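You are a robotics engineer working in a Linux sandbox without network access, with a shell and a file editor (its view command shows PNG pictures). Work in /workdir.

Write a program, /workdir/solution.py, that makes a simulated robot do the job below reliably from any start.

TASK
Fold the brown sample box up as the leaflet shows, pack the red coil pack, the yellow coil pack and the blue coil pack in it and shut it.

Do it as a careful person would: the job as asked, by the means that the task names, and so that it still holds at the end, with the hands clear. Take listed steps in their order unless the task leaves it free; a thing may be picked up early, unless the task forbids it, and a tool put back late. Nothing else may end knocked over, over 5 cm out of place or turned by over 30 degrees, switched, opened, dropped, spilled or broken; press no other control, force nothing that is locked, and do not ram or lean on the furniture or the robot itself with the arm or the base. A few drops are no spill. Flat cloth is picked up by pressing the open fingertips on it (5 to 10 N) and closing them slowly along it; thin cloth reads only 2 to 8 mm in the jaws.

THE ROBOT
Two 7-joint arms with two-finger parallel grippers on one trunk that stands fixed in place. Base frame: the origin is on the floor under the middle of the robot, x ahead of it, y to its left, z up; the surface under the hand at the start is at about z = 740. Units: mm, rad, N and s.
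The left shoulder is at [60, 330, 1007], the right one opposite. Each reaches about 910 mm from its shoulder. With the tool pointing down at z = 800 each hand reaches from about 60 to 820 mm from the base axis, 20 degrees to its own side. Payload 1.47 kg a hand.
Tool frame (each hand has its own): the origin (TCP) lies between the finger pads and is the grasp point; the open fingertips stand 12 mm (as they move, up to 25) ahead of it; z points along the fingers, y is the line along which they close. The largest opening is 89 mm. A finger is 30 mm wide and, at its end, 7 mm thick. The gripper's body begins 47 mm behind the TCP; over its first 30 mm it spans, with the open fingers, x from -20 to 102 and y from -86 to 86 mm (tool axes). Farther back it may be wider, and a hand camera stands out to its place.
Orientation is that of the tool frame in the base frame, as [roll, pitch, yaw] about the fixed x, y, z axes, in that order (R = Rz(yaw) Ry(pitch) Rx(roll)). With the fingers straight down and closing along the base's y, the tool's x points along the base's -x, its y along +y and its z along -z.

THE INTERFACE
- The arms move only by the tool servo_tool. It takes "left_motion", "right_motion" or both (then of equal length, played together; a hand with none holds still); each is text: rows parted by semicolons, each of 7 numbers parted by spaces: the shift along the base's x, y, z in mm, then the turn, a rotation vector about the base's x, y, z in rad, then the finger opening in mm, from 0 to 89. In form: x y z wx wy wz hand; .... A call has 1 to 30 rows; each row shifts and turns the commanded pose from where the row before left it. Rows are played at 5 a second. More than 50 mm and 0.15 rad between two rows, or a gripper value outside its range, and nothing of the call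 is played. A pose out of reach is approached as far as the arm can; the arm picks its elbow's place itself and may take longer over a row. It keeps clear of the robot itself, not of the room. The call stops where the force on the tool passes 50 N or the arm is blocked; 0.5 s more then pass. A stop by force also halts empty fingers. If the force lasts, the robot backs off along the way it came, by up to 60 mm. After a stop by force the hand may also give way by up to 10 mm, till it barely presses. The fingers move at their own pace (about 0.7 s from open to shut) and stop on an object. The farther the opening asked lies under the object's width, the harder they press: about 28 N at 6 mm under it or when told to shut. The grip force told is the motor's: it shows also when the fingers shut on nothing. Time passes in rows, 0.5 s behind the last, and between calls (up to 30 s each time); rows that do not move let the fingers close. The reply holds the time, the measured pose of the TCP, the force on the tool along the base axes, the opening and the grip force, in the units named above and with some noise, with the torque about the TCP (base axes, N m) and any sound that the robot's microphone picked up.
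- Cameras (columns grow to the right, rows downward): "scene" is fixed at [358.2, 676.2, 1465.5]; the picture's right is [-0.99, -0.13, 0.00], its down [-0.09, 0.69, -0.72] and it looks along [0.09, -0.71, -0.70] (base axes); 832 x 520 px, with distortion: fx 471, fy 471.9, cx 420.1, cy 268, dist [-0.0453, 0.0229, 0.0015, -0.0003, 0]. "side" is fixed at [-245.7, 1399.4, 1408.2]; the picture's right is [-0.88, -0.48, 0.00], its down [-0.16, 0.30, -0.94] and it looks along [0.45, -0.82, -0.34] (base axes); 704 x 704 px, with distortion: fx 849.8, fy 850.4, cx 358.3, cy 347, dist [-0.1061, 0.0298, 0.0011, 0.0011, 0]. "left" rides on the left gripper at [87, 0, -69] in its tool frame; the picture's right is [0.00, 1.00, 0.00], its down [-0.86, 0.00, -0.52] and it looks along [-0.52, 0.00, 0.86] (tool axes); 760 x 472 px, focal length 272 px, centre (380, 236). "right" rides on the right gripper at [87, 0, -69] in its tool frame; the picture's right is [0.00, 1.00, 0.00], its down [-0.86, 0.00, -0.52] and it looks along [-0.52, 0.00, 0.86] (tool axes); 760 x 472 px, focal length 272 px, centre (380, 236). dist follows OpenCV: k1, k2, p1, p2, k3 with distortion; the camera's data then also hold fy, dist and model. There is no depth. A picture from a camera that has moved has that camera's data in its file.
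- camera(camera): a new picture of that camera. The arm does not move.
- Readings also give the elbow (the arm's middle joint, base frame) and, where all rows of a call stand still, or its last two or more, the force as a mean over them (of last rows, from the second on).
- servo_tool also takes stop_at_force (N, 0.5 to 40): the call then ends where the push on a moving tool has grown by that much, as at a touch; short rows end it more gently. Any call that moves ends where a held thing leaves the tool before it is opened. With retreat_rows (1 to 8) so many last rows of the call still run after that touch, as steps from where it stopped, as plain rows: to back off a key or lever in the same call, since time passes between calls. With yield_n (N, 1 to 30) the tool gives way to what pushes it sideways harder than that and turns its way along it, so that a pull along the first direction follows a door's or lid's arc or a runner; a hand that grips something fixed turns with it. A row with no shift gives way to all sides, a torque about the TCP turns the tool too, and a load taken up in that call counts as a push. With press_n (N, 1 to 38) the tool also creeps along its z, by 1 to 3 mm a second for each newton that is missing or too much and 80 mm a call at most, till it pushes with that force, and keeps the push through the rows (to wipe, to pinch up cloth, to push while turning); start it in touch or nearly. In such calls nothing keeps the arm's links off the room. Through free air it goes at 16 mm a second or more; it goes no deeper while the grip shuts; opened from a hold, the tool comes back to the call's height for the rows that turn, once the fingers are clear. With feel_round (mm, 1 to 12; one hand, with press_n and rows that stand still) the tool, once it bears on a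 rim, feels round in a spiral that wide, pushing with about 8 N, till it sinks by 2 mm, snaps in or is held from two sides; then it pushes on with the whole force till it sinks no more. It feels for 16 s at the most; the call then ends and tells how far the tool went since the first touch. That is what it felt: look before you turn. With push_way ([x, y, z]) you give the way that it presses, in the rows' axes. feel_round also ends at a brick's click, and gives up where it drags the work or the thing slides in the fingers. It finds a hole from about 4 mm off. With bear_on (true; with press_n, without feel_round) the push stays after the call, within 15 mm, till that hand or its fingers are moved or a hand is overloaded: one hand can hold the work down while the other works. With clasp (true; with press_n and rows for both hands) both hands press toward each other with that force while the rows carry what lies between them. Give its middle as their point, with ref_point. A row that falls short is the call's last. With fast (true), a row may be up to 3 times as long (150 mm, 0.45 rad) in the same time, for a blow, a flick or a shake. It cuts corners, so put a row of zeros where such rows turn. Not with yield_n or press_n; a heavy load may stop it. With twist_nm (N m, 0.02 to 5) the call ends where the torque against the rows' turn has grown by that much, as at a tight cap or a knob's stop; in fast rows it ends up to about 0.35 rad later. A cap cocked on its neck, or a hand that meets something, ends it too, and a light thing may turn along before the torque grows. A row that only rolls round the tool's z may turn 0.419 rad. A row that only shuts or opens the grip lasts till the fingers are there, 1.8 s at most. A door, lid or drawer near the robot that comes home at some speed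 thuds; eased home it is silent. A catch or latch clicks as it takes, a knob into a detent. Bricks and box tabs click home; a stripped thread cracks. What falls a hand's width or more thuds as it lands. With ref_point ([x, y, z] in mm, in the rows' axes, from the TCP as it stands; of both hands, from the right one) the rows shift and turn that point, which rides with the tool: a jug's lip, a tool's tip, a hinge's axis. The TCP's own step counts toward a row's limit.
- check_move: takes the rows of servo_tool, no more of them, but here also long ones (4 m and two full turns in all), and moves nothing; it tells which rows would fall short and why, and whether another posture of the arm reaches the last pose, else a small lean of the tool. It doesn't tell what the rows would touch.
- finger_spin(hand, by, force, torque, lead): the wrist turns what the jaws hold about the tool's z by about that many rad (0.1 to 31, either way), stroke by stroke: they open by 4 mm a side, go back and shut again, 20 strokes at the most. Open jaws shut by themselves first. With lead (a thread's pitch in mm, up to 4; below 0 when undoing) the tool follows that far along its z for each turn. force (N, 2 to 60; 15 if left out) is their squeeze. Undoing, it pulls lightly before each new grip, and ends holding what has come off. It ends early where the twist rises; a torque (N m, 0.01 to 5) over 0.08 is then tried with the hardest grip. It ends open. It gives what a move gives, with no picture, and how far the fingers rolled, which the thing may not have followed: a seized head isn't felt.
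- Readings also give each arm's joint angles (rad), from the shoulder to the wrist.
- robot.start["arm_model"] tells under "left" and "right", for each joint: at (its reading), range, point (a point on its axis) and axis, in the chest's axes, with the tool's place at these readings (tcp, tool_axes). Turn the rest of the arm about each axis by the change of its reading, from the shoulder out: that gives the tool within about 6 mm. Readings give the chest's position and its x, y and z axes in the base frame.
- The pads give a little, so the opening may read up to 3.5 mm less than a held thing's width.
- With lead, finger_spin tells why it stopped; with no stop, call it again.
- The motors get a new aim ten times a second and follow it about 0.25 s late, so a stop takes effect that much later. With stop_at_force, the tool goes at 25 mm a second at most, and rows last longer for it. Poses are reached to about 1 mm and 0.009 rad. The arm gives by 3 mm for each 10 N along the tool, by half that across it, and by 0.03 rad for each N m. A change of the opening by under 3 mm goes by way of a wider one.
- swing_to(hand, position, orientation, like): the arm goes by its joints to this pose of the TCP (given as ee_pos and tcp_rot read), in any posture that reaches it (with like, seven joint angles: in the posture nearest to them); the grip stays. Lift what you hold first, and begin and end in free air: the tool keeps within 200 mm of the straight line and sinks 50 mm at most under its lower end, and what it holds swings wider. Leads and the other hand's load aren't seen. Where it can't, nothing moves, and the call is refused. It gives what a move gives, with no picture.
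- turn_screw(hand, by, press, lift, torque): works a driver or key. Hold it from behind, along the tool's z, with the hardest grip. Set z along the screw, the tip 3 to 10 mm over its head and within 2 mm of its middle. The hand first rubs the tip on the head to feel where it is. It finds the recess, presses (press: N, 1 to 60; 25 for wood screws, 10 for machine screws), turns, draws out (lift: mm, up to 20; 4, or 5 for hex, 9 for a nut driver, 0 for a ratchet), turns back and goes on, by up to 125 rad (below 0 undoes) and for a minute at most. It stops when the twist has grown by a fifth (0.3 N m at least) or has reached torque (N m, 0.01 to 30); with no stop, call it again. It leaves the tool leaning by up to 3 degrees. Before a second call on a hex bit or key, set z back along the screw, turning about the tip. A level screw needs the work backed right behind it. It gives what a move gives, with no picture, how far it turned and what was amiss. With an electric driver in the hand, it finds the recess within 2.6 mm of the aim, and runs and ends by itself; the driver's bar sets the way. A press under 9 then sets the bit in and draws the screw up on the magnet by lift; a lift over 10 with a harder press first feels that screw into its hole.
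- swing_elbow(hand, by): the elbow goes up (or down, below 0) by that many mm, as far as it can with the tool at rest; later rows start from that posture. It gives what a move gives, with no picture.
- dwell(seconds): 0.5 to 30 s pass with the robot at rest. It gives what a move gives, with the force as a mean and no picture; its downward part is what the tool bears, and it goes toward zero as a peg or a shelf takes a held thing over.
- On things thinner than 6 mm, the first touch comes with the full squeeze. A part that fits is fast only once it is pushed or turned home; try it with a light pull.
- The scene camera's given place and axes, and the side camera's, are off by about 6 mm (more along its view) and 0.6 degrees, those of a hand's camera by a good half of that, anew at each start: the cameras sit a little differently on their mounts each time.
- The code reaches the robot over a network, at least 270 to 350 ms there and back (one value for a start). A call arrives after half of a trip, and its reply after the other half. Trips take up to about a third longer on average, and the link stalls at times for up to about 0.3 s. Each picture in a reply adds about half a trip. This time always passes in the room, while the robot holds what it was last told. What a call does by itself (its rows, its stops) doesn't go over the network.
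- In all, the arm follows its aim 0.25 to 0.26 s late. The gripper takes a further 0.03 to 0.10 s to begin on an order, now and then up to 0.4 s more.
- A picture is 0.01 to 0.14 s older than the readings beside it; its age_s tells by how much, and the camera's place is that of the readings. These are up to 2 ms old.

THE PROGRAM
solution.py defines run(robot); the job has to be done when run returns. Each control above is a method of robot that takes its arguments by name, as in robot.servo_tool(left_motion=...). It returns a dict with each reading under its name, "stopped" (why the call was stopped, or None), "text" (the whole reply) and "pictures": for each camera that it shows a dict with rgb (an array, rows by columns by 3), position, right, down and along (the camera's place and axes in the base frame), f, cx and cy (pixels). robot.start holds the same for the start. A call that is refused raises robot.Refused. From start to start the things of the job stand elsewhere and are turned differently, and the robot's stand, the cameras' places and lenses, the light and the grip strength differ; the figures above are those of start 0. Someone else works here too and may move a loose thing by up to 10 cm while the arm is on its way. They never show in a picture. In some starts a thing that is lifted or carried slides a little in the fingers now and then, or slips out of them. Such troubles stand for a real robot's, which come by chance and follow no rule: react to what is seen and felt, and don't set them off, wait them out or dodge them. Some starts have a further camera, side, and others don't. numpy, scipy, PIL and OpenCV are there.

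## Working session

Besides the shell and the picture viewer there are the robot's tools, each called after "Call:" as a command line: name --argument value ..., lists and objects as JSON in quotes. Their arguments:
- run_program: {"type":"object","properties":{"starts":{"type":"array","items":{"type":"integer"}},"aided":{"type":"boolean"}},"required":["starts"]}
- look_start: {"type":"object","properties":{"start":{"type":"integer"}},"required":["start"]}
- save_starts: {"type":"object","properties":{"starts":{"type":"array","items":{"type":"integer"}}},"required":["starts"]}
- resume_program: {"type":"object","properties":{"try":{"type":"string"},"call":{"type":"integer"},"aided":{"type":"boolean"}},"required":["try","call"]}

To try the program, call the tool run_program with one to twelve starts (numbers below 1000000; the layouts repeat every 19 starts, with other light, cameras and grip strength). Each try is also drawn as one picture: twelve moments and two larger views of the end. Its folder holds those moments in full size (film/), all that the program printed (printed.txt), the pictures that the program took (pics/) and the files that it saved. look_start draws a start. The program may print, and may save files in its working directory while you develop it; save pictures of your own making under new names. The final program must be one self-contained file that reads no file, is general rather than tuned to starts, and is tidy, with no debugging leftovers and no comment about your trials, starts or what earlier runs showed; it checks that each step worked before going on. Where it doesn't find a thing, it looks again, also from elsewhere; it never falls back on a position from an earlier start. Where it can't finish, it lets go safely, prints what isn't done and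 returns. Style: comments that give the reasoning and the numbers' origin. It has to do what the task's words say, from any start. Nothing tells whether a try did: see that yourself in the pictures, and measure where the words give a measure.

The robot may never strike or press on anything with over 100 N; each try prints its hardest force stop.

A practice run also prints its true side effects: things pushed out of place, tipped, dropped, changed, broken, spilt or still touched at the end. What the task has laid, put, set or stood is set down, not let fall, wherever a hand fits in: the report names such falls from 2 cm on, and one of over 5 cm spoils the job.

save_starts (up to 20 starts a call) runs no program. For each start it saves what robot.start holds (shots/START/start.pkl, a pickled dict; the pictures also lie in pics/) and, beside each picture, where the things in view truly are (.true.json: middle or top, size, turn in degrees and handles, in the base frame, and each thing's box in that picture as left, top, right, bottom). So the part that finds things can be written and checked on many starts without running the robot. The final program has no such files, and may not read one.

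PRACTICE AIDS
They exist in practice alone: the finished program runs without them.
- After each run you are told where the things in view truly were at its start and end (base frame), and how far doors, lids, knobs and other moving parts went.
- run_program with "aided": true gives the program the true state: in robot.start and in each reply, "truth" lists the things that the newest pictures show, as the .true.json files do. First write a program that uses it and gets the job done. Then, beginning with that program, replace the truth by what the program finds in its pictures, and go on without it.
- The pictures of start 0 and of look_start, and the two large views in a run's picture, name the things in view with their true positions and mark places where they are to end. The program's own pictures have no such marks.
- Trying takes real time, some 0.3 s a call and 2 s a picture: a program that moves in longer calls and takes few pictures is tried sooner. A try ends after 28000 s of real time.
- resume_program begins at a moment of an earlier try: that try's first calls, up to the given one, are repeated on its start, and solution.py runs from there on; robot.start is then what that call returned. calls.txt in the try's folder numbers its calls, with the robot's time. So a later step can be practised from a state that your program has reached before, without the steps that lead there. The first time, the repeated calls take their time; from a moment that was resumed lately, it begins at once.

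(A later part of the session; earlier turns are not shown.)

```bash
cd /workdir; cat src/50_job.py
```

```text
# ---------------------------------------------------------------------------------------------
# The job. Points and attitudes are in the box's frame, and points are those of the fingertips.

BACK_CREASE = np.array([0, BACK_V, CARD / 2])
WALL_V = -88.0                                # middle of the rolled front wall, which is 10 thick
WALL_TOP = 51.0
STOPS = {'front wall': 90, 'back wall': 90, 'lid': 92}     # where these meet the tray
DOWN = (0, 0, 0)
# Friction under 32 N stands most of the 15 N with which the other hand pushes at an edge.
HOLD = dict(press_n=32, push_way=[0, 0, -1], bear_on=True)
PARK = {'left': (0, 400, 280), 'right': (0, -360, 280)}
# Where a hand's camera sees the part that it works on against the table: tips and attitude.
SEE_SIDES = (0, -90, 115), (-90, 0, 0)
SEE_FRONT = (0, -130, 150), DOWN
SEE_BACK = (0, 110, 150), (90, 0, 0)
SEE_WINGS = (0, 300, 130), (90, 0, 0)
SEE_FLAT_FLAP = (40, 380, 150), DOWN
SEE_FLAP = (40, 300, 150), DOWN
SEE_LID = {'left': (0, 290, 200), 'right': (0, -150, 170)}
# For the first look round: yaw, height, and how far along y from the blank each hand is.
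SURVEY_STATIONS = [(-90, 260, 230, -130), (-90, 110, 200, -100), (0, 110, 300, 0),
                   (0, 160, 230, -130), (90, 110, 330, 30), (90, 220, 230, -130)]
# The packs lie across the tray, at these v. A finger is 12 mm thick where it goes between two of
# them and 16 mm at the front wall's top; behind the last one it passes between the back ears.
PACK_PLACES = {'red': -45.0, 'yellow': 7.0, 'blue': 59.0}
GRIP_DEPTH = 17.0                             # most of a pack's height, for a firm hold


def finger_toward(yaw, out):
    """Which finger, +1 or -1 along the tool's y, is on this side of the hand."""
    return 1 if tool_axes((yaw, 0, 0))[:, 1] @ out > 0 else -1


def on_panel(crease, out, radius, angle):
    """A point on the outer face of a panel that stands at this angle."""
    return (crease + out * (radius * cos(angle) + CARD / 2 * sin(angle))
            + Z * (radius * sin(angle) + CARD / 2 * (1 - cos(angle))))


def on_inner_wall(angle, radius):
    """A point on the outer face of the inner wall, rolled by this angle from upright over the
    standing front wall. The crease on the front wall gives first, the other one after it."""
    def way(a):
        return np.array([0, sin(a), cos(a)])

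    top = min(max(angle - 13, 0.6 * angle), 88)
    return (0, -90.4, 49.7) + 7 * way(top) + radius * way(angle) + CARD / 2 * way(angle - 90)


def on_lid(back_wall, lid, radius, off):
    """A point `off` outside the lid's middle plane, at these angles of the two creases."""
    def way(a):
        return np.array([0, cos(a), sin(a)])

    return (BACK_CREASE + (LID_V - BACK_V) * way(back_wall) + radius * way(back_wall + lid)
            + off * way(back_wall + lid - 90))


class Job:
    def __init__(self, robot):
        self.robot, self.arms, self.box = robot, Arms(robot), first_guess()
        self.holding = None                   # the hand that presses the box down, and where
        self.carrying = None                  # the pose where the pack in the hand was taken
        self.room = self.room_for_card = None

    # ----- the box's frame

    @property
    def place(self):
        return np.array([self.box[key] for key in PLACE])

    def way(self, direction):
        return turn(Z, self.box['yaw']) @ np.asarray(direction, float)

    def local(self, point):
        return turn(Z, -self.box['yaw']) @ (point - placed((0, 0, 0), self.place))

    def pose(self, tip, attitude, opening, finger=0, place=None):
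        """The pose that puts the tips' middle, or the pad's end of one finger, on this point."""
        place = self.place if place is None else place
        attitude = np.r_[attitude[0] + place[2], turn(Z, place[2])[:2, :2] @ attitude[1:]]
        ahead = tool_axes(attitude) @ (0, finger * opening / 2, tips_ahead(opening))
        return np.r_[placed(tip, place) - ahead, attitude, opening]

    def tip(self, hand, finger=0):
        opening = np.clip(self.arms.opening(hand), 0, OPEN)
        ahead = self.arms.axes(hand) @ (0, finger * opening / 2, tips_ahead(opening))
        return self.local(self.arms.tcp(hand) + ahead)

    def risen(self, hand, height):
        """The hand's pose with the tips at this height at least."""
        return self.arms.shifted(hand, Z * max(0, height - self.tip(hand)[2]))

    # ----- looking

    def view(self, camera):
        return View(camera, self.robot.camera(camera=camera)['pictures'][camera])

    def look(self, cameras, creases=()):
        """Measure where the box is and these creases' angles; more cameras help if need be."""
        views = []
        for batch in (cameras, [camera for camera in CAMERA_SPREAD if camera not in cameras]):
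            # The camera of a hand that holds the card down is too low to see an outline.
            views += [self.view(camera) for camera in batch if camera not in (self.holding or ())]
            guesses = [self.box]
            if not self.holding or batch is not cameras:
                guesses.append(search(self.box, views, self.box['yaw'] + np.arange(-48, 49, 4), 150))
            fits = [box for guess in guesses for box in self.readings(guess, views, creases)]
            counts = [agreement(box, views) for box in fits]
            best = int(np.argmax([confirmed - contradicted for confirmed, contradicted in counts]))
            if counts[best][0] > max(50, 2 * counts[best][1]):
                self.box = fits[best]
                if self.holding:
                    hand, v = self.holding
                    if np.linalg.norm(self.tip(hand)[:2] - (0, v)) > 25:
                        raise Failed('the box has moved from under the holding hand')
                return views
        raise Failed('the box is not to be seen in the shape that it should have')

    @staticmethod
    def readings(box, views, creases):
        """Fits from the expected angles and from the best of all: a panel's edge can hide the
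        same strip of table at two angles, and only the rest of its outline tells which is true."""
        spreads = {'x': 10, 'y': 10, 'yaw': 3}
        expected = box = fit(box, views, spreads, (12, 6))
        if 'lid' in creases:
            box = scan(box, views, [{'back wall': a, 'lid': b}
                                    for a in range(40, 91, 10) for b in range(0, 91, 10)])
        for name in creases:
            angles = np.arange(-60 if 'ear' in name else 0, STOPS.get(name, 120) + 1, 5.0)
            box = scan(box, views, [{name: a} for a in angles])
        for guess in (expected, box) if creases else (box,):
            box = fit(guess, views, {**spreads, **dict.fromkeys(creases, 8)})
            yield {**box, **{name: min(box[name], stop) for name, stop in STOPS.items()}}

    def inspect(self, hand, viewpoint, *creases):
        pose = self.pose(*viewpoint, self.arms.aim[hand][6])
        self.arms.move(settle=2, **{hand: [self.risen(hand, viewpoint[0][2] - 25), pose]})
        self.arms.sync(hand)
        self.look([hand], creases)

    def approach(self, ways, cameras, creases=()):
        """Go to poses near the box and look from there; go anew if it has been moved meanwhile."""
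        for _ in range(4):
            before = placed(WORK_AREA, self.place)
            self.arms.move(settle=2, **ways())
            self.look(cameras, creases)
            if np.abs(placed(WORK_AREA, self.place) - before).max() < 12:
                return
        raise Failed('the box does not stay in its place')

    def survey(self):
        """Find the blank, the cameras' errors and the free part of the table.

        Turning a hand turns its camera's error with it, while the blank stays; so pictures
        at three yaws and several heights tell the two apart."""
        all_yaws = np.arange(-180, 180, 4.0)
        views = [View(camera, picture) for camera, picture in self.robot.start['pictures'].items()
                 if camera in CAMERA_SPREAD]
        self.box = search(first_guess(), views, all_yaws, 400)
        middle = (400, np.clip(self.box['y'], 0, 250), 0)     # x = 400 is short of the leaflet
        views = []
        for hand in HANDS:
            self.unwind(hand)
        for yaw, height, *spots in SURVEY_STATIONS:
            self.arms.move(settle=3, **{hand: self.pose((0, v, height), (yaw, 0, 0), OPEN, place=middle)
                                        for hand, v in zip(HANDS, spots)})
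            views += [self.view(hand) for hand in HANDS]
        views.append(self.view('scene'))
        box = search(first_guess(), views[6:8] + views[-1:], all_yaws, 400)
        box = fit(box, views, {'x': 20, 'y': 20, 'yaw': 5, **CAMERA_SPREAD}, (16, 8, 4, 2.5, 2.5))
        green = np.any([is_table(view.table_map(box)) for view in views], 0).astype(np.uint8)
        solid_green = cv2.morphologyEx(green, cv2.MORPH_OPEN, np.ones((7, 7), np.uint8))
        box['table'] = table = painted([MAP_POINTS[solid_green > 0]])
        counts = np.array([agreement(box, [view]) for view in views])
        if counts[:, 0].sum() < 600 or (counts[:, 1] > 0.5 * counts[:, 0] + 20).any():
            raise Failed('the pictures do not agree on where the blank lies')
        self.box = box
        for hand in HANDS:
            self.arms.offset[hand] = np.r_[box[hand][7:], 0]
            self.arms.sync(hand)
            self.arms.straighten(hand)
        blank = cv2.dilate(painted(box_corners(box)), np.ones((5, 5), np.uint8))
        free = cv2.morphologyEx(green | blank, cv2.MORPH_CLOSE, np.ones((3, 3), np.uint8))
        self.room = room_map(free & table)
        # The card may hang over the table's edge, where a finger would find no ground.
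        self.room_for_card = room_map(free | cv2.dilate(1 - table, np.ones((7, 7), np.uint8)))

    # ----- holding

    def hold(self, hand, v, attitude, cameras, creases=(), lead_in=()):
        """Press the flat card down with shut fingers, leaning away from the other hand."""
        if self.holding == (hand, v):
            return
        self.unhold()
        for point in lead_in:
            self.arms.move(**{hand: self.pose(point, attitude, 0)})
        self.approach(lambda: {hand: self.pose((0, v, 80), attitude, 0)}, cameras, creases)
        self.arms.move(settle=1, **{hand: self.pose((0, v, 45), attitude, 0)})
        touched = self.arms.move(step=4, stop_at_force=4, **{hand: self.pose((0, v, -3), attitude, 0)})
        if not touched or self.tip(hand)[2] > 16:
            raise Failed('the holding hand does not find the flat card')
        self.arms.move(settle=4, **{hand: self.arms.shifted(hand)}, **HOLD)
        # The leaning hand pushes sideways too; giving way by its own compliance takes that out.
        relief = 0.3 * self.arms.force(hand) * (1, 1, 0)
        self.arms.move(step=2, settle=2, **{hand: self.arms.shifted(hand, relief)}, **HOLD)
        self.holding = hand, v

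    def brace(self, way):
        """Pull the held card this way with 4 N, against a push that is to come. That takes up the
        play in the arm's joints, through which the card would slide and end with a jerk."""
        hand = self.holding[0]
        for _ in range(6):
            lack = 4 + self.arms.force(hand) @ way
            if lack < 1:
                return
            pulled = self.arms.shifted(hand, way * min(1.5, 0.25 * lack))
            self.arms.move(step=1, settle=1, **{hand: pulled}, **HOLD)

    def unhold(self):
        if self.holding:
            hand, self.holding = self.holding[0], None
            self.arms.move(step=12, settle=1, **{hand: self.arms.shifted(hand, 30 * Z)})
            self.arms.sync(hand)
            self.arms.move(**{hand: self.risen(hand, 80)})

    def hold_floor(self, v, creases=()):
        if self.holding != ('left', v):
            self.arms.move(right=[self.risen('right', 110), self.pose(*SEE_SIDES, OPEN)])
            self.hold('left', v, (90, 0, 28), ['right', 'left'], creases)

    def on_wall(self, tilt, opening, height=20):
        """Astride the front wall, with the tray tipped about the back crease."""
        tip = BACK_CREASE + turn(X, -tilt) @ ((0, WALL_V, height) - BACK_CREASE)
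        return self.pose(tip, (0, 0, tilt), opening)

    def pinch_wall(self, hand, creases=(), height=20):
        self.approach(lambda: {hand: self.on_wall(self.box['floor'], 40, 130)}, HANDS, creases)
        tilt = self.box['floor']
        self.arms.place(**{hand: self.on_wall(tilt, 40, WALL_TOP + 10)})
        if self.arms.move(step=5, stop_at_force=6, **{hand: self.on_wall(tilt, 40, height)}):
            raise Failed('the fingers come down on the front wall')
        self.arms.grip(hand, 0)
        if not 6 < self.arms.opening(hand) < 15:
            raise Failed('the front wall is not between the fingers')

    def release_wall(self, hand, tilt=0):
        self.arms.move(settle=3, **{hand: self.on_wall(tilt, 40)})
        self.arms.move(step=25, **{hand: self.on_wall(tilt, 40, 110)})

    def unwind(self, hand):
        """Rise above the box, as far as a wound-up arm still can, and straighten the arm there."""
        try:
            self.arms.move(**{hand: self.risen(hand, 200)})
        except Failed:
            if self.tip(hand)[2] < 100:
                raise
        self.arms.straighten(hand)

    def travel(self, hand, pose):
        self.unwind(hand)
        self.arms.move(settle=2, **{hand: pose})
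        self.arms.straighten(hand)

    def park(self, hand):
        self.travel(hand, self.pose(PARK[hand], DOWN, 40))

    def let_go(self):
        """Put back what is carried, let go of the box and take both hands away from it."""
        if self.carrying is not None:
            source, self.carrying = np.r_[self.carrying[:6], 0], None
            self.travel('right', source + np.r_[70 * Z, 0, 0, 0, 0])
            self.arms.move(step=5, stop_at_force=5, right=source)
        for hand in HANDS:
            opening = self.arms.opening(hand)
            if opening > self.arms.aim[hand][6] + 3:
                self.arms.grip(hand, min(opening + 12, OPEN))
            if not self.holding or self.holding[0] != hand:
                back = self.arms.shifted(hand, -60 * self.arms.axes(hand)[:, 2])
                with suppress(Failed):        # at the end of its reach, as far as it can
                    self.arms.move(step=15, settle=2, **{hand: back})
                self.arms.sync(hand)
        self.unhold()
        for hand in HANDS:
            self.park(hand)

    # ----- bringing the blank to where both hands reach all of it

    def drag_blank(self):
        """Clasp the blank's two ends between the shut fingers of both hands and slide it."""
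        for _ in range(3):
            goal = drag_goal(self.place, self.room)
            if goal is None:
                return
            self.unhold()

            def beside(hand, gap, height, place=None):
                u, v = spots[hand]
                # A finger is 31 mm wide, and bears on the edge with its narrow side.
< truncated lines 300-642 >
...e)
                if self.box[name] > 60:
                    upto = min(175, upto + (91 - self.box[name]) / 0.63)
            if self.box[name] < 86:
                raise Failed('the %s does not stay up' % name)
        crease, length = FLAP_V * Y, FLAP_END - FLAP_V
        self.inspect('left', SEE_FLAT_FLAP if self.box['flap'] < 30 else SEE_FLAP, 'flap')
        # The flap is left leaning outward: its spring against the front wall keeps the lid shut.
        upto = 120
        for _ in range(3):
            if self.box['flap'] >= 62:
                break
            self.raise_edge('left', ['flap'], crease, Y, length, 0, SEE_FLAT_FLAP)
            self.overbend('left', crease, Y, length, 0, upto, 6, opening=40)
            self.box['flap'] = 70.0
            self.inspect('left', SEE_FLAP, 'flap')
            if self.box['flap'] > 50:
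                upto += (70 - self.box['flap']) / 0.63
        if self.box['flap'] < 60:
            raise Failed('the flap does not stay up')
        self.arms.move(left=self.pose((0, 400, 240), DOWN, 40))
        self.arms.straighten('left')
        self.unhold()
        self.arms.move(right=[self.pose(p, (0, 0, -23), 0) for p in ((0, 120, 125), (0, 0, 195))])
        self.park('right')

    def lay_tray_down(self):
        if self.box['floor'] > 5:
            self.arms.move(left=self.pose((0, 150, 280), (0, 0, 30), 40))
            self.pinch_wall('left', ['floor'])
            tilt = self.box['floor']
            self.arms.move(step=20, settle=2, left=[self.on_wall(a, 0) for a in np.linspace(tilt, 0, 12)])
            self.release_wall('left')
            self.box.update({'floor': 0.0, 'back wall': tilt - 2})
        self.arms.move(settle=2, left=[self.risen('left', 240), self.pose((0, 100, 300), DOWN, 40)])
        self.look(HANDS, ['floor', 'back wall'])
        if self.box['floor'] > 5:
            raise Failed('the tray does not lie flat')
        self.box['floor'] = 0.0
        self.park('left')

    # ----- packing

    def seek_pack(self, colour, *likely):
        """Look for a pack from one place over the table after another, the likely ones first.
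        The hand is turned so that its picture's long side spans the table's whole depth."""
        for spot in (*likely, (510, -330), (470, -130), (510, -500), (430, 70)):
            self.travel('right', self.pose((0, 0, 280), (-90, 0, 0), OPEN, place=(*spot, 0)))
            packs = [find_pack(self.box, self.view(camera), colour)
                     for camera in ('right', 'scene')]
            # From afar the thin coloured rim is partly lost, so the fit is a rough one.
            packs = [pack for pack in packs if pack and pack.misfit < 22]
            if packs:
                return min(packs, key=lambda pack: pack.misfit)
        raise Failed('the %s pack is not to be seen' % colour)

    @staticmethod
    def over_pack(pack, height, opening, turned=0):
        """Square to a pack, with the tips this high above its top once they are shut on it."""
        top, yaw, lean = pack.pose[:3], pack.pose[3], pack.pose[4:]
        least = bearing('right', top) - 165
        # The wrist, which reaches 700 mm, moves by up to 6.3 mm for each degree of lean.
        while np.hypot(*lean) > 1 and np.linalg.norm(top[:2] + 6.3 * lean - SHOULDER['right']) > 700:
            lean = 0.9 * lean
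        attitude = (least + (yaw - least) % 180 + turned, *lean)
        back = height + tips_ahead(pack.width)
        return np.r_[top - back * tool_axes(attitude)[:, 2], attitude, opening]

    def is_packed(self, pack, v):
        middle, yaw = self.local(pack.pose[:3]), (pack.pose[3] - self.box['yaw'] + 90) % 180 - 90
        return abs(middle[0]) < 16 and abs(middle[1] - v) < 8 and abs(yaw) < 8 and pack.misfit < 4

    def measure_pack(self, colour, pack):
        """Look at a pack from close by until it stays where it was last seen."""
        for _ in range(5):
            self.arms.move(settle=2, right=[self.risen('right', 100), self.over_pack(pack, 92, 70)])
            views = [self.view('right')]
            old, pack = pack, find_pack(self.box, views[0], colour)
            if pack is None:
                pack = self.seek_pack(colour)
            elif np.linalg.norm((pack.pose - old.pose)[:2]) < 12:
                break
        else:
            raise Failed('the %s pack does not lie still' % colour)
        if pack.misfit > 3.5:
            # A pack that has slipped from the fingers may lean on a wall or on another pack.
            for turned in (90, 180):
                self.arms.move(settle=3, right=self.over_pack(pack, 110, 70, turned))
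                views.append(self.view('right'))
            pack = find_leaning_pack(self.box, views, colour, pack.pose)
            if pack is None or pack.misfit > 4:
                raise Failed('the %s pack is not to be seen whole' % colour)
            self.arms.move(settle=2, right=self.over_pack(pack, 92, 70))
        return pack

    def has_moved(self, colour, pack):
        """Just above a pack the fingers hide its middle, but the end near the camera shows."""
        view = self.view('right')
        points = pack_shadow(self.box, view, colour)
        if points is None:
            return True
        miss = block_misses(self.box, view, (points @ WAYS).max(0), pack.pose, pack.width)
        return np.abs(miss[self.arms.axes('right')[:, 0] @ WAYS > 0.5]).max() > 10

    def pick(self, colour, pack):
        """Take a pack by its long sides, and give it as it was last seen. The fingers open less
        on later tries, in case that a neighbour is close."""
        for spare in (12, 12, 6, 3):
            pack = self.measure_pack(colour, pack)
            self.arms.place(right=self.over_pack(pack, 13, pack.width + spare))
            if spare == 12 and self.has_moved(colour, pack):
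                continue
            low = self.over_pack(pack, -GRIP_DEPTH, pack.width + spare)
            if not self.arms.move(step=4, stop_at_force=5, right=low):
                self.arms.grip('right', 0)
                if abs(self.arms.opening('right') - pack.width) < 5:
                    self.carrying = low
                    break
                self.arms.grip('right', max(pack.width, self.arms.opening('right')) + 7)
        return pack

    def put_in(self, v, width):
        """Carry the held pack to its place and set it down. Tells whether it stayed in the hand."""
        high = PACK_WIDTH + PACK_HEIGHT - width - GRIP_DEPTH      # of the tips above its underside

        def over(height):
            return np.r_[self.pose((0, v, height + high), DOWN, width)[:6], 0]

        def carry(*poses, **options):
            for pose in poses:
                for _ in range(3):
                    self.arms.move(carry=True, settle=1, right=pose, **options)
                    slipped = 'held thing left' in self.arms.reading['text']
                    if slipped:
                        self.arms.wait(1)
                    if self.arms.opening('right') < 5:
                        self.carrying = None
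                        return False
                    if abs(self.arms.opening('right') - width) > 6:
                        raise Failed('the pack has turned in the fingers')
                    if not slipped:
                        break
            return True

        clear = WALL_TOP + 15
        lifted = self.risen('right', clear + high)
        if not carry(lifted, np.r_[lifted[:4], 0, 0, 0], over(clear), step=25):
            return False
        self.look(HANDS)
        if not (carry(over(clear), over(WALL_TOP + 5), step=20)
                and carry(over(CARD), step=4, stop_at_force=5)):
            return False
        if self.tip('right')[2] > CARD + high + 15:
            carry(over(clear), step=20)
            raise Failed('the pack does not go down into the box')
        self.carrying = None
        self.arms.grip('right', width + 6)
        self.arms.move(step=20, right=self.risen('right', 70))
        return True

    def pack(self, colour):
        for again in range(5):
            # One that has slipped or sits askew lies near where the hand has stopped.
            likely = [self.arms.tcp('right')[:2] - (0, 60)] if again else []
            pack = self.pick(colour, self.seek_pack(colour, *likely))
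            if self.carrying is None:
                if self.is_packed(pack, PACK_PLACES[colour]):
                    return
                raise Failed('the fingers do not get hold of the %s pack' % colour)
            if self.put_in(PACK_PLACES[colour], pack.width):
                self.arms.move(settle=2, right=self.pose((0, PACK_PLACES[colour], 150), DOWN, OPEN))
                pack = find_pack(self.box, self.look(['right'])[0], colour)
                if pack and self.is_packed(pack, PACK_PLACES[colour]):
                    return
        raise Failed('the %s pack does not get to its place' % colour)

    # ----- shutting

    def is_shut(self):
        self.approach(lambda: {hand: [self.risen(hand, 150), self.pose(SEE_LID[hand], DOWN, OPEN)]
                               for hand in HANDS}, list(CAMERA_SPREAD), ['back wall', 'lid'])
        return self.box['back wall'] > 84 and self.box['lid'] > 85

    def crease_lid(self):
        """The right hand holds the tray while the left one's shut fingers swing the lid up from
        behind, and leaves before the lid comes down on it. The lid springs back to upright."""
        def behind(back_wall, lid, radius=None, lean=45):
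            # The two shut fingers are 12 mm thick, and their corner touches first.
            off = CARD / 2 + 6 * max(0, cos(back_wall + lid - 90 - lean))
            return self.pose(on_lid(back_wall, lid, radius or 158 - lid / 5, off), (0, 0, lean), 0)

        self.is_shut()
        if self.box['lid'] > 25:
            return
        self.pinch_wall('right', ['back wall'], CARD + PACK_HEIGHT + 5)
        start = self.box['back wall']
        self.arms.move(left=[self.pose((0, 380, 260), (0, 0, 30), 0),
                             behind(start - 20, 0, 185), behind(start - 10, 0)])
        self.arms.move(step=20, left=[behind(a, 5) for a in np.linspace(start - 5, 88, 8)])
        self.arms.move(step=15, settle=1, left=[behind(91, a) for a in (5, 15, 25, 30)])
        self.arms.grip('right', 40)
        self.arms.move(step=15, right=[self.on_wall(0, 40, 62), self.pose((0, -250, 120), DOWN, 40)])
        # At 68 degrees the wings are in, and the flap is still 30 mm above the front wall.
        caught = self.arms.move(step=5, stop_at_force=6, left=[
            behind(91, a, lean=min(45, 0.9 * (90 - a))) for a in (40, 50, 60, 68)])
        self.arms.move(step=20, left=[behind(a, b) for a, b in ((91, 45), (75, 40), (60, 35), (45, 20))])
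        self.box.update({'back wall': 53.0, 'lid': 37.0})
        if caught:
            raise Failed('a wing catches on the tray')

    def shut_lid(self):
        """The open left hand sits astride the lid's crease: one finger lowers the lid and the other
        keeps the back wall up. The right hand stops the tray from sliding, then tucks the flap in."""
        def astride(rise, back=0, up=0):
            # The lid rises toward its end by `rise` degrees; the hand leans a little more than
            # that, which takes the back finger below the crease.
            more, gap = np.interp(rise, (20, 45), (6, 12)), CARD / 2 + 0.8
            z = (CARD / 2 - 85 * sin(more) - gap * sin(rise)) / cos(rise)
            return self.pose(on_lid(90, 0, 0, 0) + (0, gap + back, z + up), (0, 0, rise + more), 85,
                             finger_toward(0, Y))

        def ahead(v, z):
            # Leaning by 55 degrees, the shut fingers touch with the upper corner of their ends.
            return self.pose((0, v - 6 * cos(55), z - 6 * sin(55)), (0, 0, -55), 0)

        def on_flap(rise):
            # Bent to 103 degrees, the flap's edge passes 5 mm inside the front wall.
            _, v, z = on_lid(90, 90 - rise, FLAP_V - LID_V, 0)
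            below = min(20, z - WALL_TOP - 12)
            return ahead(v - below * cos(103 - rise) / sin(103 - rise) - CARD / 2, z - below)

        if self.is_shut():
            return
        self.arms.move(left=astride(45, 120, 60), right=ahead(-130, 80))
        self.arms.place(left=astride(45, 100), right=ahead(-106, 38))
        self.arms.move(step=5, settle=1, right=ahead(FRONT_V - CARD / 2 - 0.8, 38))
        self.arms.move(step=10, settle=1, left=astride(45))
        if self.arms.move(step=5, stop_at_force=10, left=[astride(a) for a in (38, 32, 26, 20)]):
            raise Failed('the lid catches on the tray')
        self.arms.move(step=15, right=[ahead(-115, 42), ahead(-115, 88)])
        self.arms.move(step=5, settle=2, right=on_flap(20))
        rises = (17, 14, 12, 10)
        caught = self.arms.move(step=3, stop_at_force=8, left=[astride(a) for a in rises],
                                right=[on_flap(a) for a in rises])
        self.arms.move(step=15, right=ahead(-140, 80))
        if not caught:
            self.arms.move(step=2, stop_at_force=15, left=[astride(5), astride(0), astride(0, up=-10)])
            self.arms.wait(10)
            self.box.update({'back wall': 90.0, 'lid': 90.0})
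        self.arms.move(step=10, left=[self.arms.shifted('left', self.way((0, 4, 10))),
                                      astride(25, 30, 30), astride(45, 120, 60)])
        self.arms.wait(10)
        if not self.is_shut():
            raise Failed('the lid does not stay shut')


def run(robot):
    job = Job(robot)
    steps = [('find the blank', job.survey),
             ('slide the blank to where there is room', job.drag_blank),
             ('fold the sides up', job.fold_sides),
             ('fold the front ears in', job.fold_front_ears),
             ('fold the front wall up and roll it over', job.fold_front_wall),
             ('fold the back ears in', job.fold_back_ears),
             ('fold the back wall up', job.fold_back_wall),
             ('fold the wings and the flap', job.fold_wings_and_flap),
             ('lay the tray down', job.lay_tray_down),
             *[('pack the %s coil pack' % colour, lambda colour=colour: job.pack(colour))
               for colour in PACK_PLACES],
             ('swing the lid over', job.crease_lid),
             ('shut the box', job.shut_lid)]
    for done, (name, step) in enumerate(steps):
        for _ in range(4):
            try:
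                step()
                break
            except (Failed, robot.Refused) as trouble:
                print('Could not %s: %s.' % (name, trouble))
                try:
                    job.let_go()
                except (Failed, robot.Refused) as trouble:
                    print('Could not take the hands away: %s.' % trouble)
        else:
            print('Not done:', '; '.join(name for name, _ in steps[done:]) + '.')
            return
    print('The box is folded, packed and shut.')
```

```bash
cd /workdir; sed -n 285,645p src/50_job.py
```

```text
            self.park(hand)

    # ----- bringing the blank to where both hands reach all of it

    def drag_blank(self):
        """Clasp the blank's two ends between the shut fingers of both hands and slide it."""
        for _ in range(3):
            goal = drag_goal(self.place, self.room)
            if goal is None:
                return
            self.unhold()

            def beside(hand, gap, height, place=None):
                u, v = spots[hand]
                # A finger is 31 mm wide, and bears on the edge with its narrow side.
                return self.pose((u, v + np.sign(v) * (15.5 + gap), height),
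                                 (90 * np.sign(v), 0, 0), 0, place=place)

            def hover():
                spots.update({hand: clasp_spot(hand, self.place, goal, self.room) for hand in HANDS})
                return {hand: beside(hand, 6, 70) for hand in HANDS}

            spots = {}
            self.approach(hover, HANDS)
            self.arms.place(**{hand: beside(hand, 6, 35) for hand in HANDS})
            heights = 4, 3, 2.2, 1.4, 0.5         # a row each, so as to meet the hard table gently
            if self.arms.move(step=5, stop_at_force=6,
                              **{hand: [beside(hand, 6, z) for z in heights] for hand in HANDS}):
                if self.tip(max(HANDS, key=lambda h: self.arms.force(h)[2]))[2] > 2:
                    raise Failed('a finger comes down on something beside the blank')
            gap = 0.0
            for _ in range(10):
                for hand in HANDS:
                    if self.tip(hand)[2] > 1.2:       # play in the joints; the edge is only 3 high
                        self.arms.aim[hand][2] = self.arms.tcp(hand)[2]
                self.arms.move(step=3, settle=3, **{h: beside(h, gap, 0.2) for h in HANDS})
                squeeze = (self.arms.force('left') - self.arms.force('right')) @ self.way(Y) / 2
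                if squeeze > 4.5:
                    break
                gap -= 0.7
            else:
                raise Failed('the blank is not between the fingers')
            path = drag_path(self.place, goal, spots.values(), self.room, self.room_for_card)
            # A little off the table, because a fingertip that grazes it stubs on it.
            self.arms.move(step=5, settle=2, **{
                hand: [beside(hand, gap, 1.0, place) for place in (self.place, *path)]
                for hand in HANDS})
            self.box.update(zip(PLACE, goal))
            self.arms.move(step=5, **{hand: beside(hand, 6, 2) for hand in HANDS})
            self.arms.move(settle=2, **{hand: beside(hand, 6, 150) for hand in HANDS})
            self.look(HANDS)
            for hand in HANDS:
                self.unwind(hand)

    # ----- folding

    def pluck(self, hand, name, crease, out, length, yaw):
        """Lift a panel's edge by friction: the pad stands on the table, presses on the edge
        toward the crease and rises. From 45 degrees the panel springs back to about 18."""
        finger, attitude = finger_toward(yaw, out), (yaw, *(3 * out[:2]))
        inward = [float(c) for c in self.way(-out)]
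        R, t = panel_frames(self.box)[name]
        edge = self.local(R @ (crease + out * length) + t) - crease
        reach = edge @ out
        if edge[2] < 4:
            # Only the pad's very end meets this edge, and needs a hard press not to slip. Under
            # that a row of panels curls at its outer creases, 49 mm from the edge.
            press, radius, first, last = 15, min(length, 49), 0, 45
        else:
            press, radius, first, last = 8, np.hypot(reach, edge[2]), np.degrees(edge[2] / length), 50

        def beside(gap, height):
            return self.pose(crease + out * (reach + gap) + Z * height, attitude, OPEN, finger)

        def rise(angles):
            arc = [self.way(radius * (out * cos(a) + Z * sin(a))) for a in angles]
            self.arms.move(press_n=press, push_way=inward,
                           **{hand: [self.arms.shifted(hand, point - arc[0]) for point in arc[1:]]})
            return first + np.degrees(self.tip(hand, finger)[2] / radius)

        self.brace(self.way(out))
        self.arms.move(**{hand: beside(5, 90)})
        self.arms.place(**{hand: beside(5, 12)})
        self.arms.move(step=3, settle=2, **{hand: beside(5, -0.6)})
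        gap = self.tip(hand, finger)[2] - 0.3
        if gap < 2:
            # The finger is to slide on the table with 2.5 N; the arm gives 0.3 mm a newton.
            height = -0.6 - max(gap, 0) + 0.3 * (self.arms.force(hand)[2] - 2.5)
            self.arms.move(settle=3, press_n=5, push_way=inward, **{hand: beside(1, height)})
            tip = self.tip(hand, finger)
            if tip[2] < 1.8 and abs((tip - crease) @ out - reach) < 4:
                angle = rise(first + np.degrees(np.linspace(0, 10, 7) / radius))
                if -self.arms.force(hand) @ inward > press / 2:
                    rise(np.linspace(angle, last, 12 if radius < 60 else 20))
        self.arms.move(step=15, settle=2, **{hand: beside(14, max(12, self.tip(hand, finger)[2]))})
        self.arms.sync(hand)

    def raise_edge(self, hand, names, crease, out, length, yaw, viewpoint):
        """Pluck at a row of panels until the first stays up far enough for a pad to get behind."""
        for _ in range(6):
            if self.box[names[0]] >= 11:
                return
            self.pluck(hand, names[-1], crease, out, length, yaw)
            self.inspect(hand, viewpoint, *names)
        if self.box[names[0]] < 11:
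            raise Failed('the %s does not come up from the table' % names[0])

    def overbend(self, hand, crease, out, length, yaw, upto, seconds, opening=OPEN):
        """Push a raised panel over to `upto` and keep it there. A crease then springs back to
        about 0.63 of what it was bent beyond 11 degrees. Ends with the pad outside the panel."""
        finger, radius = finger_toward(yaw, out), length - 10.5

        def pad(point, lean, opening):
            return self.pose(point, (yaw, *(lean * out[:2])), opening, finger)

        self.arms.move(**{hand: pad(crease + out * (length + 10) + Z * 90, 3, OPEN)})
        self.arms.place(**{hand: pad(crease + out * (length + 10) + Z * 3, 3, OPEN)})
        # The panel's edge rides on the pad, 10 mm above its end, until the panel is upright.
        up = [pad(crease + out * (length * cos(a) + CARD / 2) + Z * max(3, length * sin(a) - 10.5),
                  3 * (a < 35), np.interp(a, (30, 90), (OPEN, opening)))
              for a in (16, 30, 42, 55, 70, 90)]
        over = [pad(on_panel(crease, out, radius, a), 0, opening) for a in np.linspace(90, upto, 9)[1:]]
        self.arms.move(step=8, settle=1, **{hand: up + over})
        self.arms.wait(seconds)
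        self.arms.move(step=20, **{hand: over[-2::-2] + [pad(crease + out * 20 + Z * radius, 0, opening)]})

    def fold_sides(self):
        self.hold_floor(25)
        if self.box['right side'] == 0:
            self.drag_blank()                 # in case that it was moved as the hand came
            self.hold_floor(25)
        length = SIDE_END - SIDE_U
        for side in ('right', 'left'):
            name, out = side + ' side', SIGN[side] * X
            ears = side + ' front ear', side + ' back ear'
            crease = SIDE_U * out - 68 * Y
            self.inspect('right', SEE_SIDES, name)
            # A side that leans out by 4 degrees holds its ear so high that the front wall's top
            # jams on it. From 140 degrees on the ears bear on the flat walls, and give way slowly.
            for upto in (166, 167, 172):
                if self.box[name] >= 89.5:
                    break
                self.raise_edge('right', [name], SIDE_U * out - 35 * Y, out, length, -90, SEE_SIDES)
                self.overbend('right', crease, out, length, -90, upto, 15)
                self.box.update({name: 90.0, **dict.fromkeys(ears, -30.0)})
                self.inspect('right', SEE_SIDES, name, ears[0])
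                self.box[ears[1]] = self.box[ears[0]]         # both were pushed back alike
            if self.box[name] < 87:
                raise Failed('the %s does not stay up' % name)
            # An ear scrapes on the floor as it swings in if its side leans inward. A crease stays
            # where it is put within 7 degrees, so the other finger sets the side back for now.
            for reach in (1.5, 4, 8):
                self.arms.move(step=20, right=[
                    self.pose(crease + out * u + Z * z, (-90, 0, 0), 50, -finger_toward(-90, out))
                    for u, z in ((-25, 70), (-25, 25), (-6, 25), (reach, 25), (reach, 25), (-15, 25))])
                self.box[name] = 86.0
                self.inspect('right', SEE_SIDES, name)
                if self.box[name] <= 91:
                    break
            else:
                raise Failed('the %s leans inward' % name)

    def fold_ears(self, hand, end, viewpoint):
        """Sweep each ear in with one finger and pinch it flat on its side, which the other finger
        backs. From there it springs back to a right angle."""
        along, yaw = (-1, -90) if end == 'front' else (1, 90)
        # Places of the sweeping pad, as (u, v, opening), round the crease at (86.5, 88).
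        sweep = [(125, 130, 0), (95, 132, 25), (70, 126, 50), (52, 112, 65), (46, 95, 65),
                 (48, 80, 60), (52, 66, 50)]
        # The side stays where the backing finger leaves it. The front wall needs it well upright,
        # the lid's wings a little less so.
        u = 46 if end == 'front' else 49.5
        pinch = [(52, 64, 37), (63, 62, 26), *[(75.5, 62, 13)] * 4, (63, 62, 26), (52, 66, 37),
                 (u, 85, 41), (u, 112, 41)]
        for side in ('right', 'left'):
            name, s = '%s %s ear' % (side, end), SIGN[side]

            def pad(u, v, opening, z=14):
                # The elbow folds no further with the wrist 260 mm from the shoulder; nearer than
                # that the hand leans, which moves the wrist by 4.7 mm a degree.
                tip = s * u, along * v, z
                near = 260 - np.linalg.norm(placed(tip, self.place)[:2] - SHOULDER[hand])
                return self.pose(tip, (yaw, np.clip(near / 4.7, 0, 18), 0), opening,
                                 finger_toward(yaw, -s * X))

            for _ in range(3):
                if self.box[name] > 65:
                    break
                self.arms.move(**{hand: pad(150, 126, 0, 90)})
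                self.arms.place(**{hand: pad(150, 126, 0)})
                for places in (sweep, pinch):
                    self.arms.move(step=8, **{hand: [pad(*place) for place in places]})
                self.box.update({name: 86.0, side + ' side': 88.0})
                self.inspect(hand, viewpoint, side + ' side', name)
            if self.box[name] <= 65:
                raise Failed('the %s does not stay in' % name)

    def fold_front_ears(self):
        self.hold_floor(25)
        self.fold_ears('right', 'front', SEE_SIDES)

    def fold_front_wall(self):
        """Stand the front wall up against the ears and roll the inner wall over them."""
        creases = 'front wall', 'wall top', 'inner wall'
        begun = creases if self.box['front wall'] > 30 else ()
        self.hold_floor(60, begun)
        self.inspect('right', SEE_FRONT, *(begun or creases[::2]))
        if self.box['front wall'] < 30:
            crease, length = FRONT_V * Y, FRONT_V - INNER_END
            self.raise_edge('right', creases[::2], crease, -Y, length, 0, SEE_FRONT)

            def pad(v, z):
                return self.pose((0, FRONT_V - v, z), (0, 0, -3), OPEN, finger_toward(0, -Y))

            self.arms.move(right=pad(length + 10, 90))
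            self.arms.place(right=pad(length + 10, 8))
            self.arms.move(step=10, settle=2, right=[pad(length * cos(a) + CARD / 2, length * sin(a) - 16)
                                                     for a in (18, 30, 42, 55, 70, 80, 90)])
            self.arms.wait(5)
            self.arms.move(step=20, right=[pad(45, 84), pad(110, 110)])
            self.box['front wall'] = 47.0
            self.inspect('right', SEE_FRONT, 'front wall')
            if self.box['front wall'] < 30:
                raise Failed('the front wall does not come up')
        if self.box['front wall'] < 80:
            self.crease_wall_top()
            self.turn_inner_wall_down()
        self.box.update(dict.fromkeys(creases, 90.0))
        for work in (self.pinch_inner_wall, self.press_wall_top) * 3:
            work()
            if work == self.press_wall_top and self.arms.clicks >= 2:
                break
            self.inspect('right', SEE_FRONT, 'front wall')
            if self.box['front wall'] < 80:
                raise Failed('the rolled front wall springs open again')
        else:
            print('The front wall stands, but its tabs were not both heard to click home.')
        self.box.update({name: 90.0 for name in (*creases, 'left side', 'right side')})

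    def crease_wall_top(self):
        """Push the inner wall over with the outer pad, so that it stays leaning over the tray."""
        def pad(point, opening=50):
            return self.pose(point, DOWN, opening, finger_toward(0, -Y))

        def at(angle):
            # Past the level, the finger's 5.5 mm thick end bears with its outer corner.
            return pad(on_inner_wall(angle, 34) + Z * 5.5 * np.tan(np.radians(max(0, angle - 90))))

        self.arms.move(right=pad((0, -190, 120)))
        self.arms.place(right=pad((0, -190, 55)))
        self.arms.move(step=10, settle=1, right=[pad((0, -160, 60)), pad((0, -125, 80)), at(0)])
        for angles in ((15, 30, 45), (60, 75, 90), (100, 110), (120, 130)):
            self.arms.move(step=6, settle=1, right=[at(a) for a in angles])
            if self.arms.force('right')[2] > 18:
                break
        self.arms.wait(5)
        self.arms.move(step=15, settle=1, right=[at(a) for a in (105, 80, 50, 20, -10)]
                       + [pad((0, -140, 90)), pad((0, -165, 90), OPEN)])

    def turn_inner_wall_down(self):
        """The outer pad keeps the front wall up while the inner one, as the hand straightens,
        turns the inner wall down into the tray."""
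        outer = finger_toward(0, -Y)

        def behind(v, z, opening=OPEN):
            return self.pose((0, v, z), (0, 0, -45), opening, outer)

        self.arms.move(right=behind(-165, 70))
        self.arms.place(right=behind(-140, 26))
        self.arms.move(step=8, settle=1, right=[behind(-115, 34), behind(-92.1, 41)])
        self.arms.move(settle=2, right=[behind(-92.1, 41, opening) for opening in (78, 67, 56, 46)])
        # These openings span from the front wall to the point that is pushed. They change in large
        # steps, because a small one goes by way of a wide opening, past the wall's edge.
        for angle, lean, radius, opening in ((70, -33, 33, 46), (85, -24, 33, 46), (100, -16, 34.5, 46),
                                             (115, -10, 31.5, 39.5), (130, -5, 37.5, 39.5),
                                             (142, -2, 31, 30), (152, 0, 41, 30)):
            self.arms.move(step=4, settle=1, right=self.pose(on_inner_wall(angle, radius), (0, 0, lean),
                                                             opening, -outer))
            if self.arms.opening('right') > opening + 6:
                raise Failed('the finger has slipped off the inner wall')

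    def pinch_inner_wall(self):
        """Pinch the inner wall against the ears. The hand rises as it shuts, because the tabs
        jam on the floor if they are dragged down; each pinch gets them a little farther."""
        def astride(opening, z):
            return self.pose((0, FRONT_V - CARD / 2 + max(opening, 10.5) / 2, z), DOWN, opening)

        if self.tip('right')[2] > WALL_TOP:
            self.arms.place(right=astride(30, 70))
        for _ in range(6):
            self.arms.move(step=3, settle=1, right=astride(30, 10))
            if self.arms.opening('right') > 37:
                break                         # the wall is caught end on; a pinch would crush it
            for opening, z in ((23, 11), (16, 14), (10, 17), (0, 19)):
                self.arms.move(step=1.5, settle=1, right=astride(opening, z))
            if self.arms.opening('right') < 14:
                # With a light squeeze the outer pad slides, and the inner one draws the tabs down.
                self.arms.move(step=1, settle=2, right=[astride(0, 15), astride(7, 15)])
                self.arms.move(step=1, stop_at_force=20, right=astride(7, 3))
                self.release_wall('right')
                return
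            self.arms.move(settle=2, right=astride(30, 19))
        raise Failed('the inner wall does not go down behind the ears')

    def press_wall_top(self):
        """Pushing on the wall's top sends both tabs right into their slots, each with a click."""
        self.arms.move(right=self.pose((0, -85, 90), DOWN, 0), settle=2)
        self.arms.place(right=self.pose((0, -85, 60), DOWN, 0))
        self.arms.move(step=1.5, stop_at_force=25, right=self.arms.shifted('right', -24 * Z))
        self.arms.move(settle=1, right=self.arms.shifted('right', 40 * Z))

    def fold_back_ears(self):
        self.pinch_wall('right')
        self.unhold()
        self.inspect('left', SEE_BACK, 'left back ear', 'right back ear')
        self.fold_ears('left', 'back', SEE_BACK)
        self.release_wall('right')
        self.park('right')
        self.unwind('left')

    def fold_back_wall(self):
        """Make the back crease by tipping the tray, so that the lid stays flat on the table for
        its wings and flap. The lid's weight then leaves the tray standing at about 37 degrees."""
        self.pinch_wall('left', ['floor'])
        start = self.box['floor']
        if start < 5 and self.box['y'] > 160:
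            # The right hand is to reach the lid; the rolled front wall has left 100 mm free.
            self.box['y'] = max(150, self.box['y'] - 75)
            self.arms.move(step=10, settle=1, left=self.on_wall(0, 0))
        self.arms.move(step=20, settle=1, left=[self.on_wall(a, 0) for a in np.linspace(start, 92, 20)])
        self.arms.wait(7)
        self.arms.move(settle=1, left=[self.on_wall(a, 0) for a in range(90, 44, -5)])
        self.release_wall('left', 45)
        self.box['floor'] = 37.0
        self.arms.move(settle=2, left=self.pose((0, 300, 240), DOWN, OPEN))
        self.arms.straighten('left')
        self.look(HANDS, ['floor'])
        if self.box['floor'] < 20:
            raise Failed('the back crease does not take')

    def fold_wings_and_flap(self):
        if not self.holding:
            self.arms.move(left=[self.risen('left', 220), self.pose((0, 370, 200), (90, 0, 0), OPEN)])
        self.hold('right', 179, (0, 0, -23), ['left'],
                  lead_in=[(0, -150, 220), (0, 0, 195), (0, 120, 125)])
        length = WING_END - WING_U
        for side in ('right', 'left'):
            name, out = side + ' wing', SIGN[side] * X
            crease, upto = WING_U * out + 270 * Y, 162
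            self.inspect('left', SEE_WINGS, name)
            # Only 1.3 mm are left between a wing and its side: one that leans out lands on top.
            for _ in range(4):
                if self.box[name] >= 89:
                    break
                self.raise_edge('left', [name], crease, out, length, 90, SEE_WINGS)
                self.overbend('left', crease, out, length, 90, upto, 6, opening=40)
                self.box[name] = 86.0
                self.inspect('left', SEE_WINGS, name)
                if self.box[name] > 60:
                    upto = min(175, upto + (91 - self.box[name]) / 0.63)
            if self.box[name] < 86:
```

```bash
cd /workdir; sed -e 's/J\[[^]]*\]//g' runs/058_start303/log.txt | grep -n -i "drag" | cut -c1-330 | head -50
```

```text
15:  28 t52 drag_blank:1021 l(0.1,374.0,34.3) F(0.5,-0.0,0.3) o0  r(-19.5,-213.6,33.4) F(0.5,0.4,0.0) o0  |  
16:  29 t53 drag_blank:1021 l(0.2,371.9,35.0) F(0.2,-0.0,-0.3) o0  r(-20.4,-214.1,34.4) F(0.6,-0.1,-0.1) o0  |  
17:  30 t55 drag_blank:1021 l(-0.6,372.4,35.2) F(0.2,-0.6,-0.4) o0  r(-19.6,-213.5,35.9) F(0.2,0.9,0.2) o0  |  
18:  31 t58 drag_blank:1023 l(-0.8,372.6,0.0) F(-0.1,0.2,1.5) o0  r(-19.9,-213.3,1.8) F(-0.3,-0.9,-0.4) o0  |  
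19:  32 t60 drag_blank:1032 l(-0.7,367.3,0.0) F(1.2,1.7,2.0) o0  r(-20.0,-208.0,0.6) F(-0.6,-0.0,0.7) o0  |  
20:  33 t61 drag_blank:1032 l(-0.7,367.3,0.0) F(-0.7,2.3,3.4) o0  r(-19.9,-207.8,0.5) F(-0.3,-2.3,0.0) o0  |  
21:  34 t63 drag_blank:1032 l(-0.7,367.3,0.1) F(0.1,4.9,2.1) o0  r(-19.9,-207.7,0.5) F(0.4,-3.6,2.4) o0  |  
22:  35 t65 drag_blank:1032 l(-0.7,367.3,0.1) F(0.1,4.9,2.2) o0  r(-19.9,-207.8,0.4) F(-1.1,-5.9,3.1) o0  |  
23:  36 t68 drag_blank:1041 l(-26.0,375.1,0.2) F(-1.9,0.7,1.5) o0  r(-8.2,-199.7,0.3) F(-0.6,-0.8,-0.7) o0  |  ! stopped in row 10 (right hand): the force on the tool passed its limit at 50 N (the readings are from after the stop); the commanded pose is now the measured one
36:  50 t94 drag_blank:1021 l(0.0,371.6,33.4) F(-0.1,-0.4,0.6) o0  r(-20.0,-213.9,33.6) F(0.1,1.4,0.3) o0  |  
37:  51 t96 drag_blank:1021 l(-0.1,372.7,35.7) F(0.0,0.0,0.5) o0  r(-19.2,-213.7,35.6) F(0.1,-0.7,0.2) o0  |  
38:  52 t97 drag_blank:1021 l(0.3,371.5,35.6) F(-0.9,0.3,-0.5) o0  r(-19.5,-212.5,34.7) F(-0.3,0.4,0.3) o0  |  
39:  53 t100 drag_blank:1023 l(0.1,369.9,2.0) F(0.1,0.2,0.1) o0  r(-20.2,-212.9,0.9) F(-0.2,-0.1,0.1) o0  |  
40:  54 t102 drag_blank:1032 l(1.1,366.4,0.1) F(-0.2,3.2,0.4) o0  r(-21.2,-208.7,0.3) F(0.1,-3.0,0.9) o0  |  
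41:  55 t104 drag_blank:1032 l(0.1,366.3,0.8) F(0.6,4.9,-0.6) o0  r(-21.3,-208.7,0.3) F(1.5,-5.1,1.3) o0  |  
42:  56 t110 drag_blank:1041 l(-91.1,389.6,1.4) F(-1.3,6.1,0.0) o0  r(35.5,-171.4,0.7) F(1.6,-4.5,0.2) o0  |  
43:  57 t112 drag_blank:1045 l(-1.1,369.6,1.4) F(0.1,-0.5,-0.5) o0  r(-20.9,-212.3,2.0) F(0.5,0.7,-0.6) o0  |  
44:  58 t114 drag_blank:1046 l(-1.4,369.5,147.8) F(-0.4,0.5,-0.2) o0  r(-23.2,-213.1,149.9) F(1.5,0.1,-0.5) o0  |  
```

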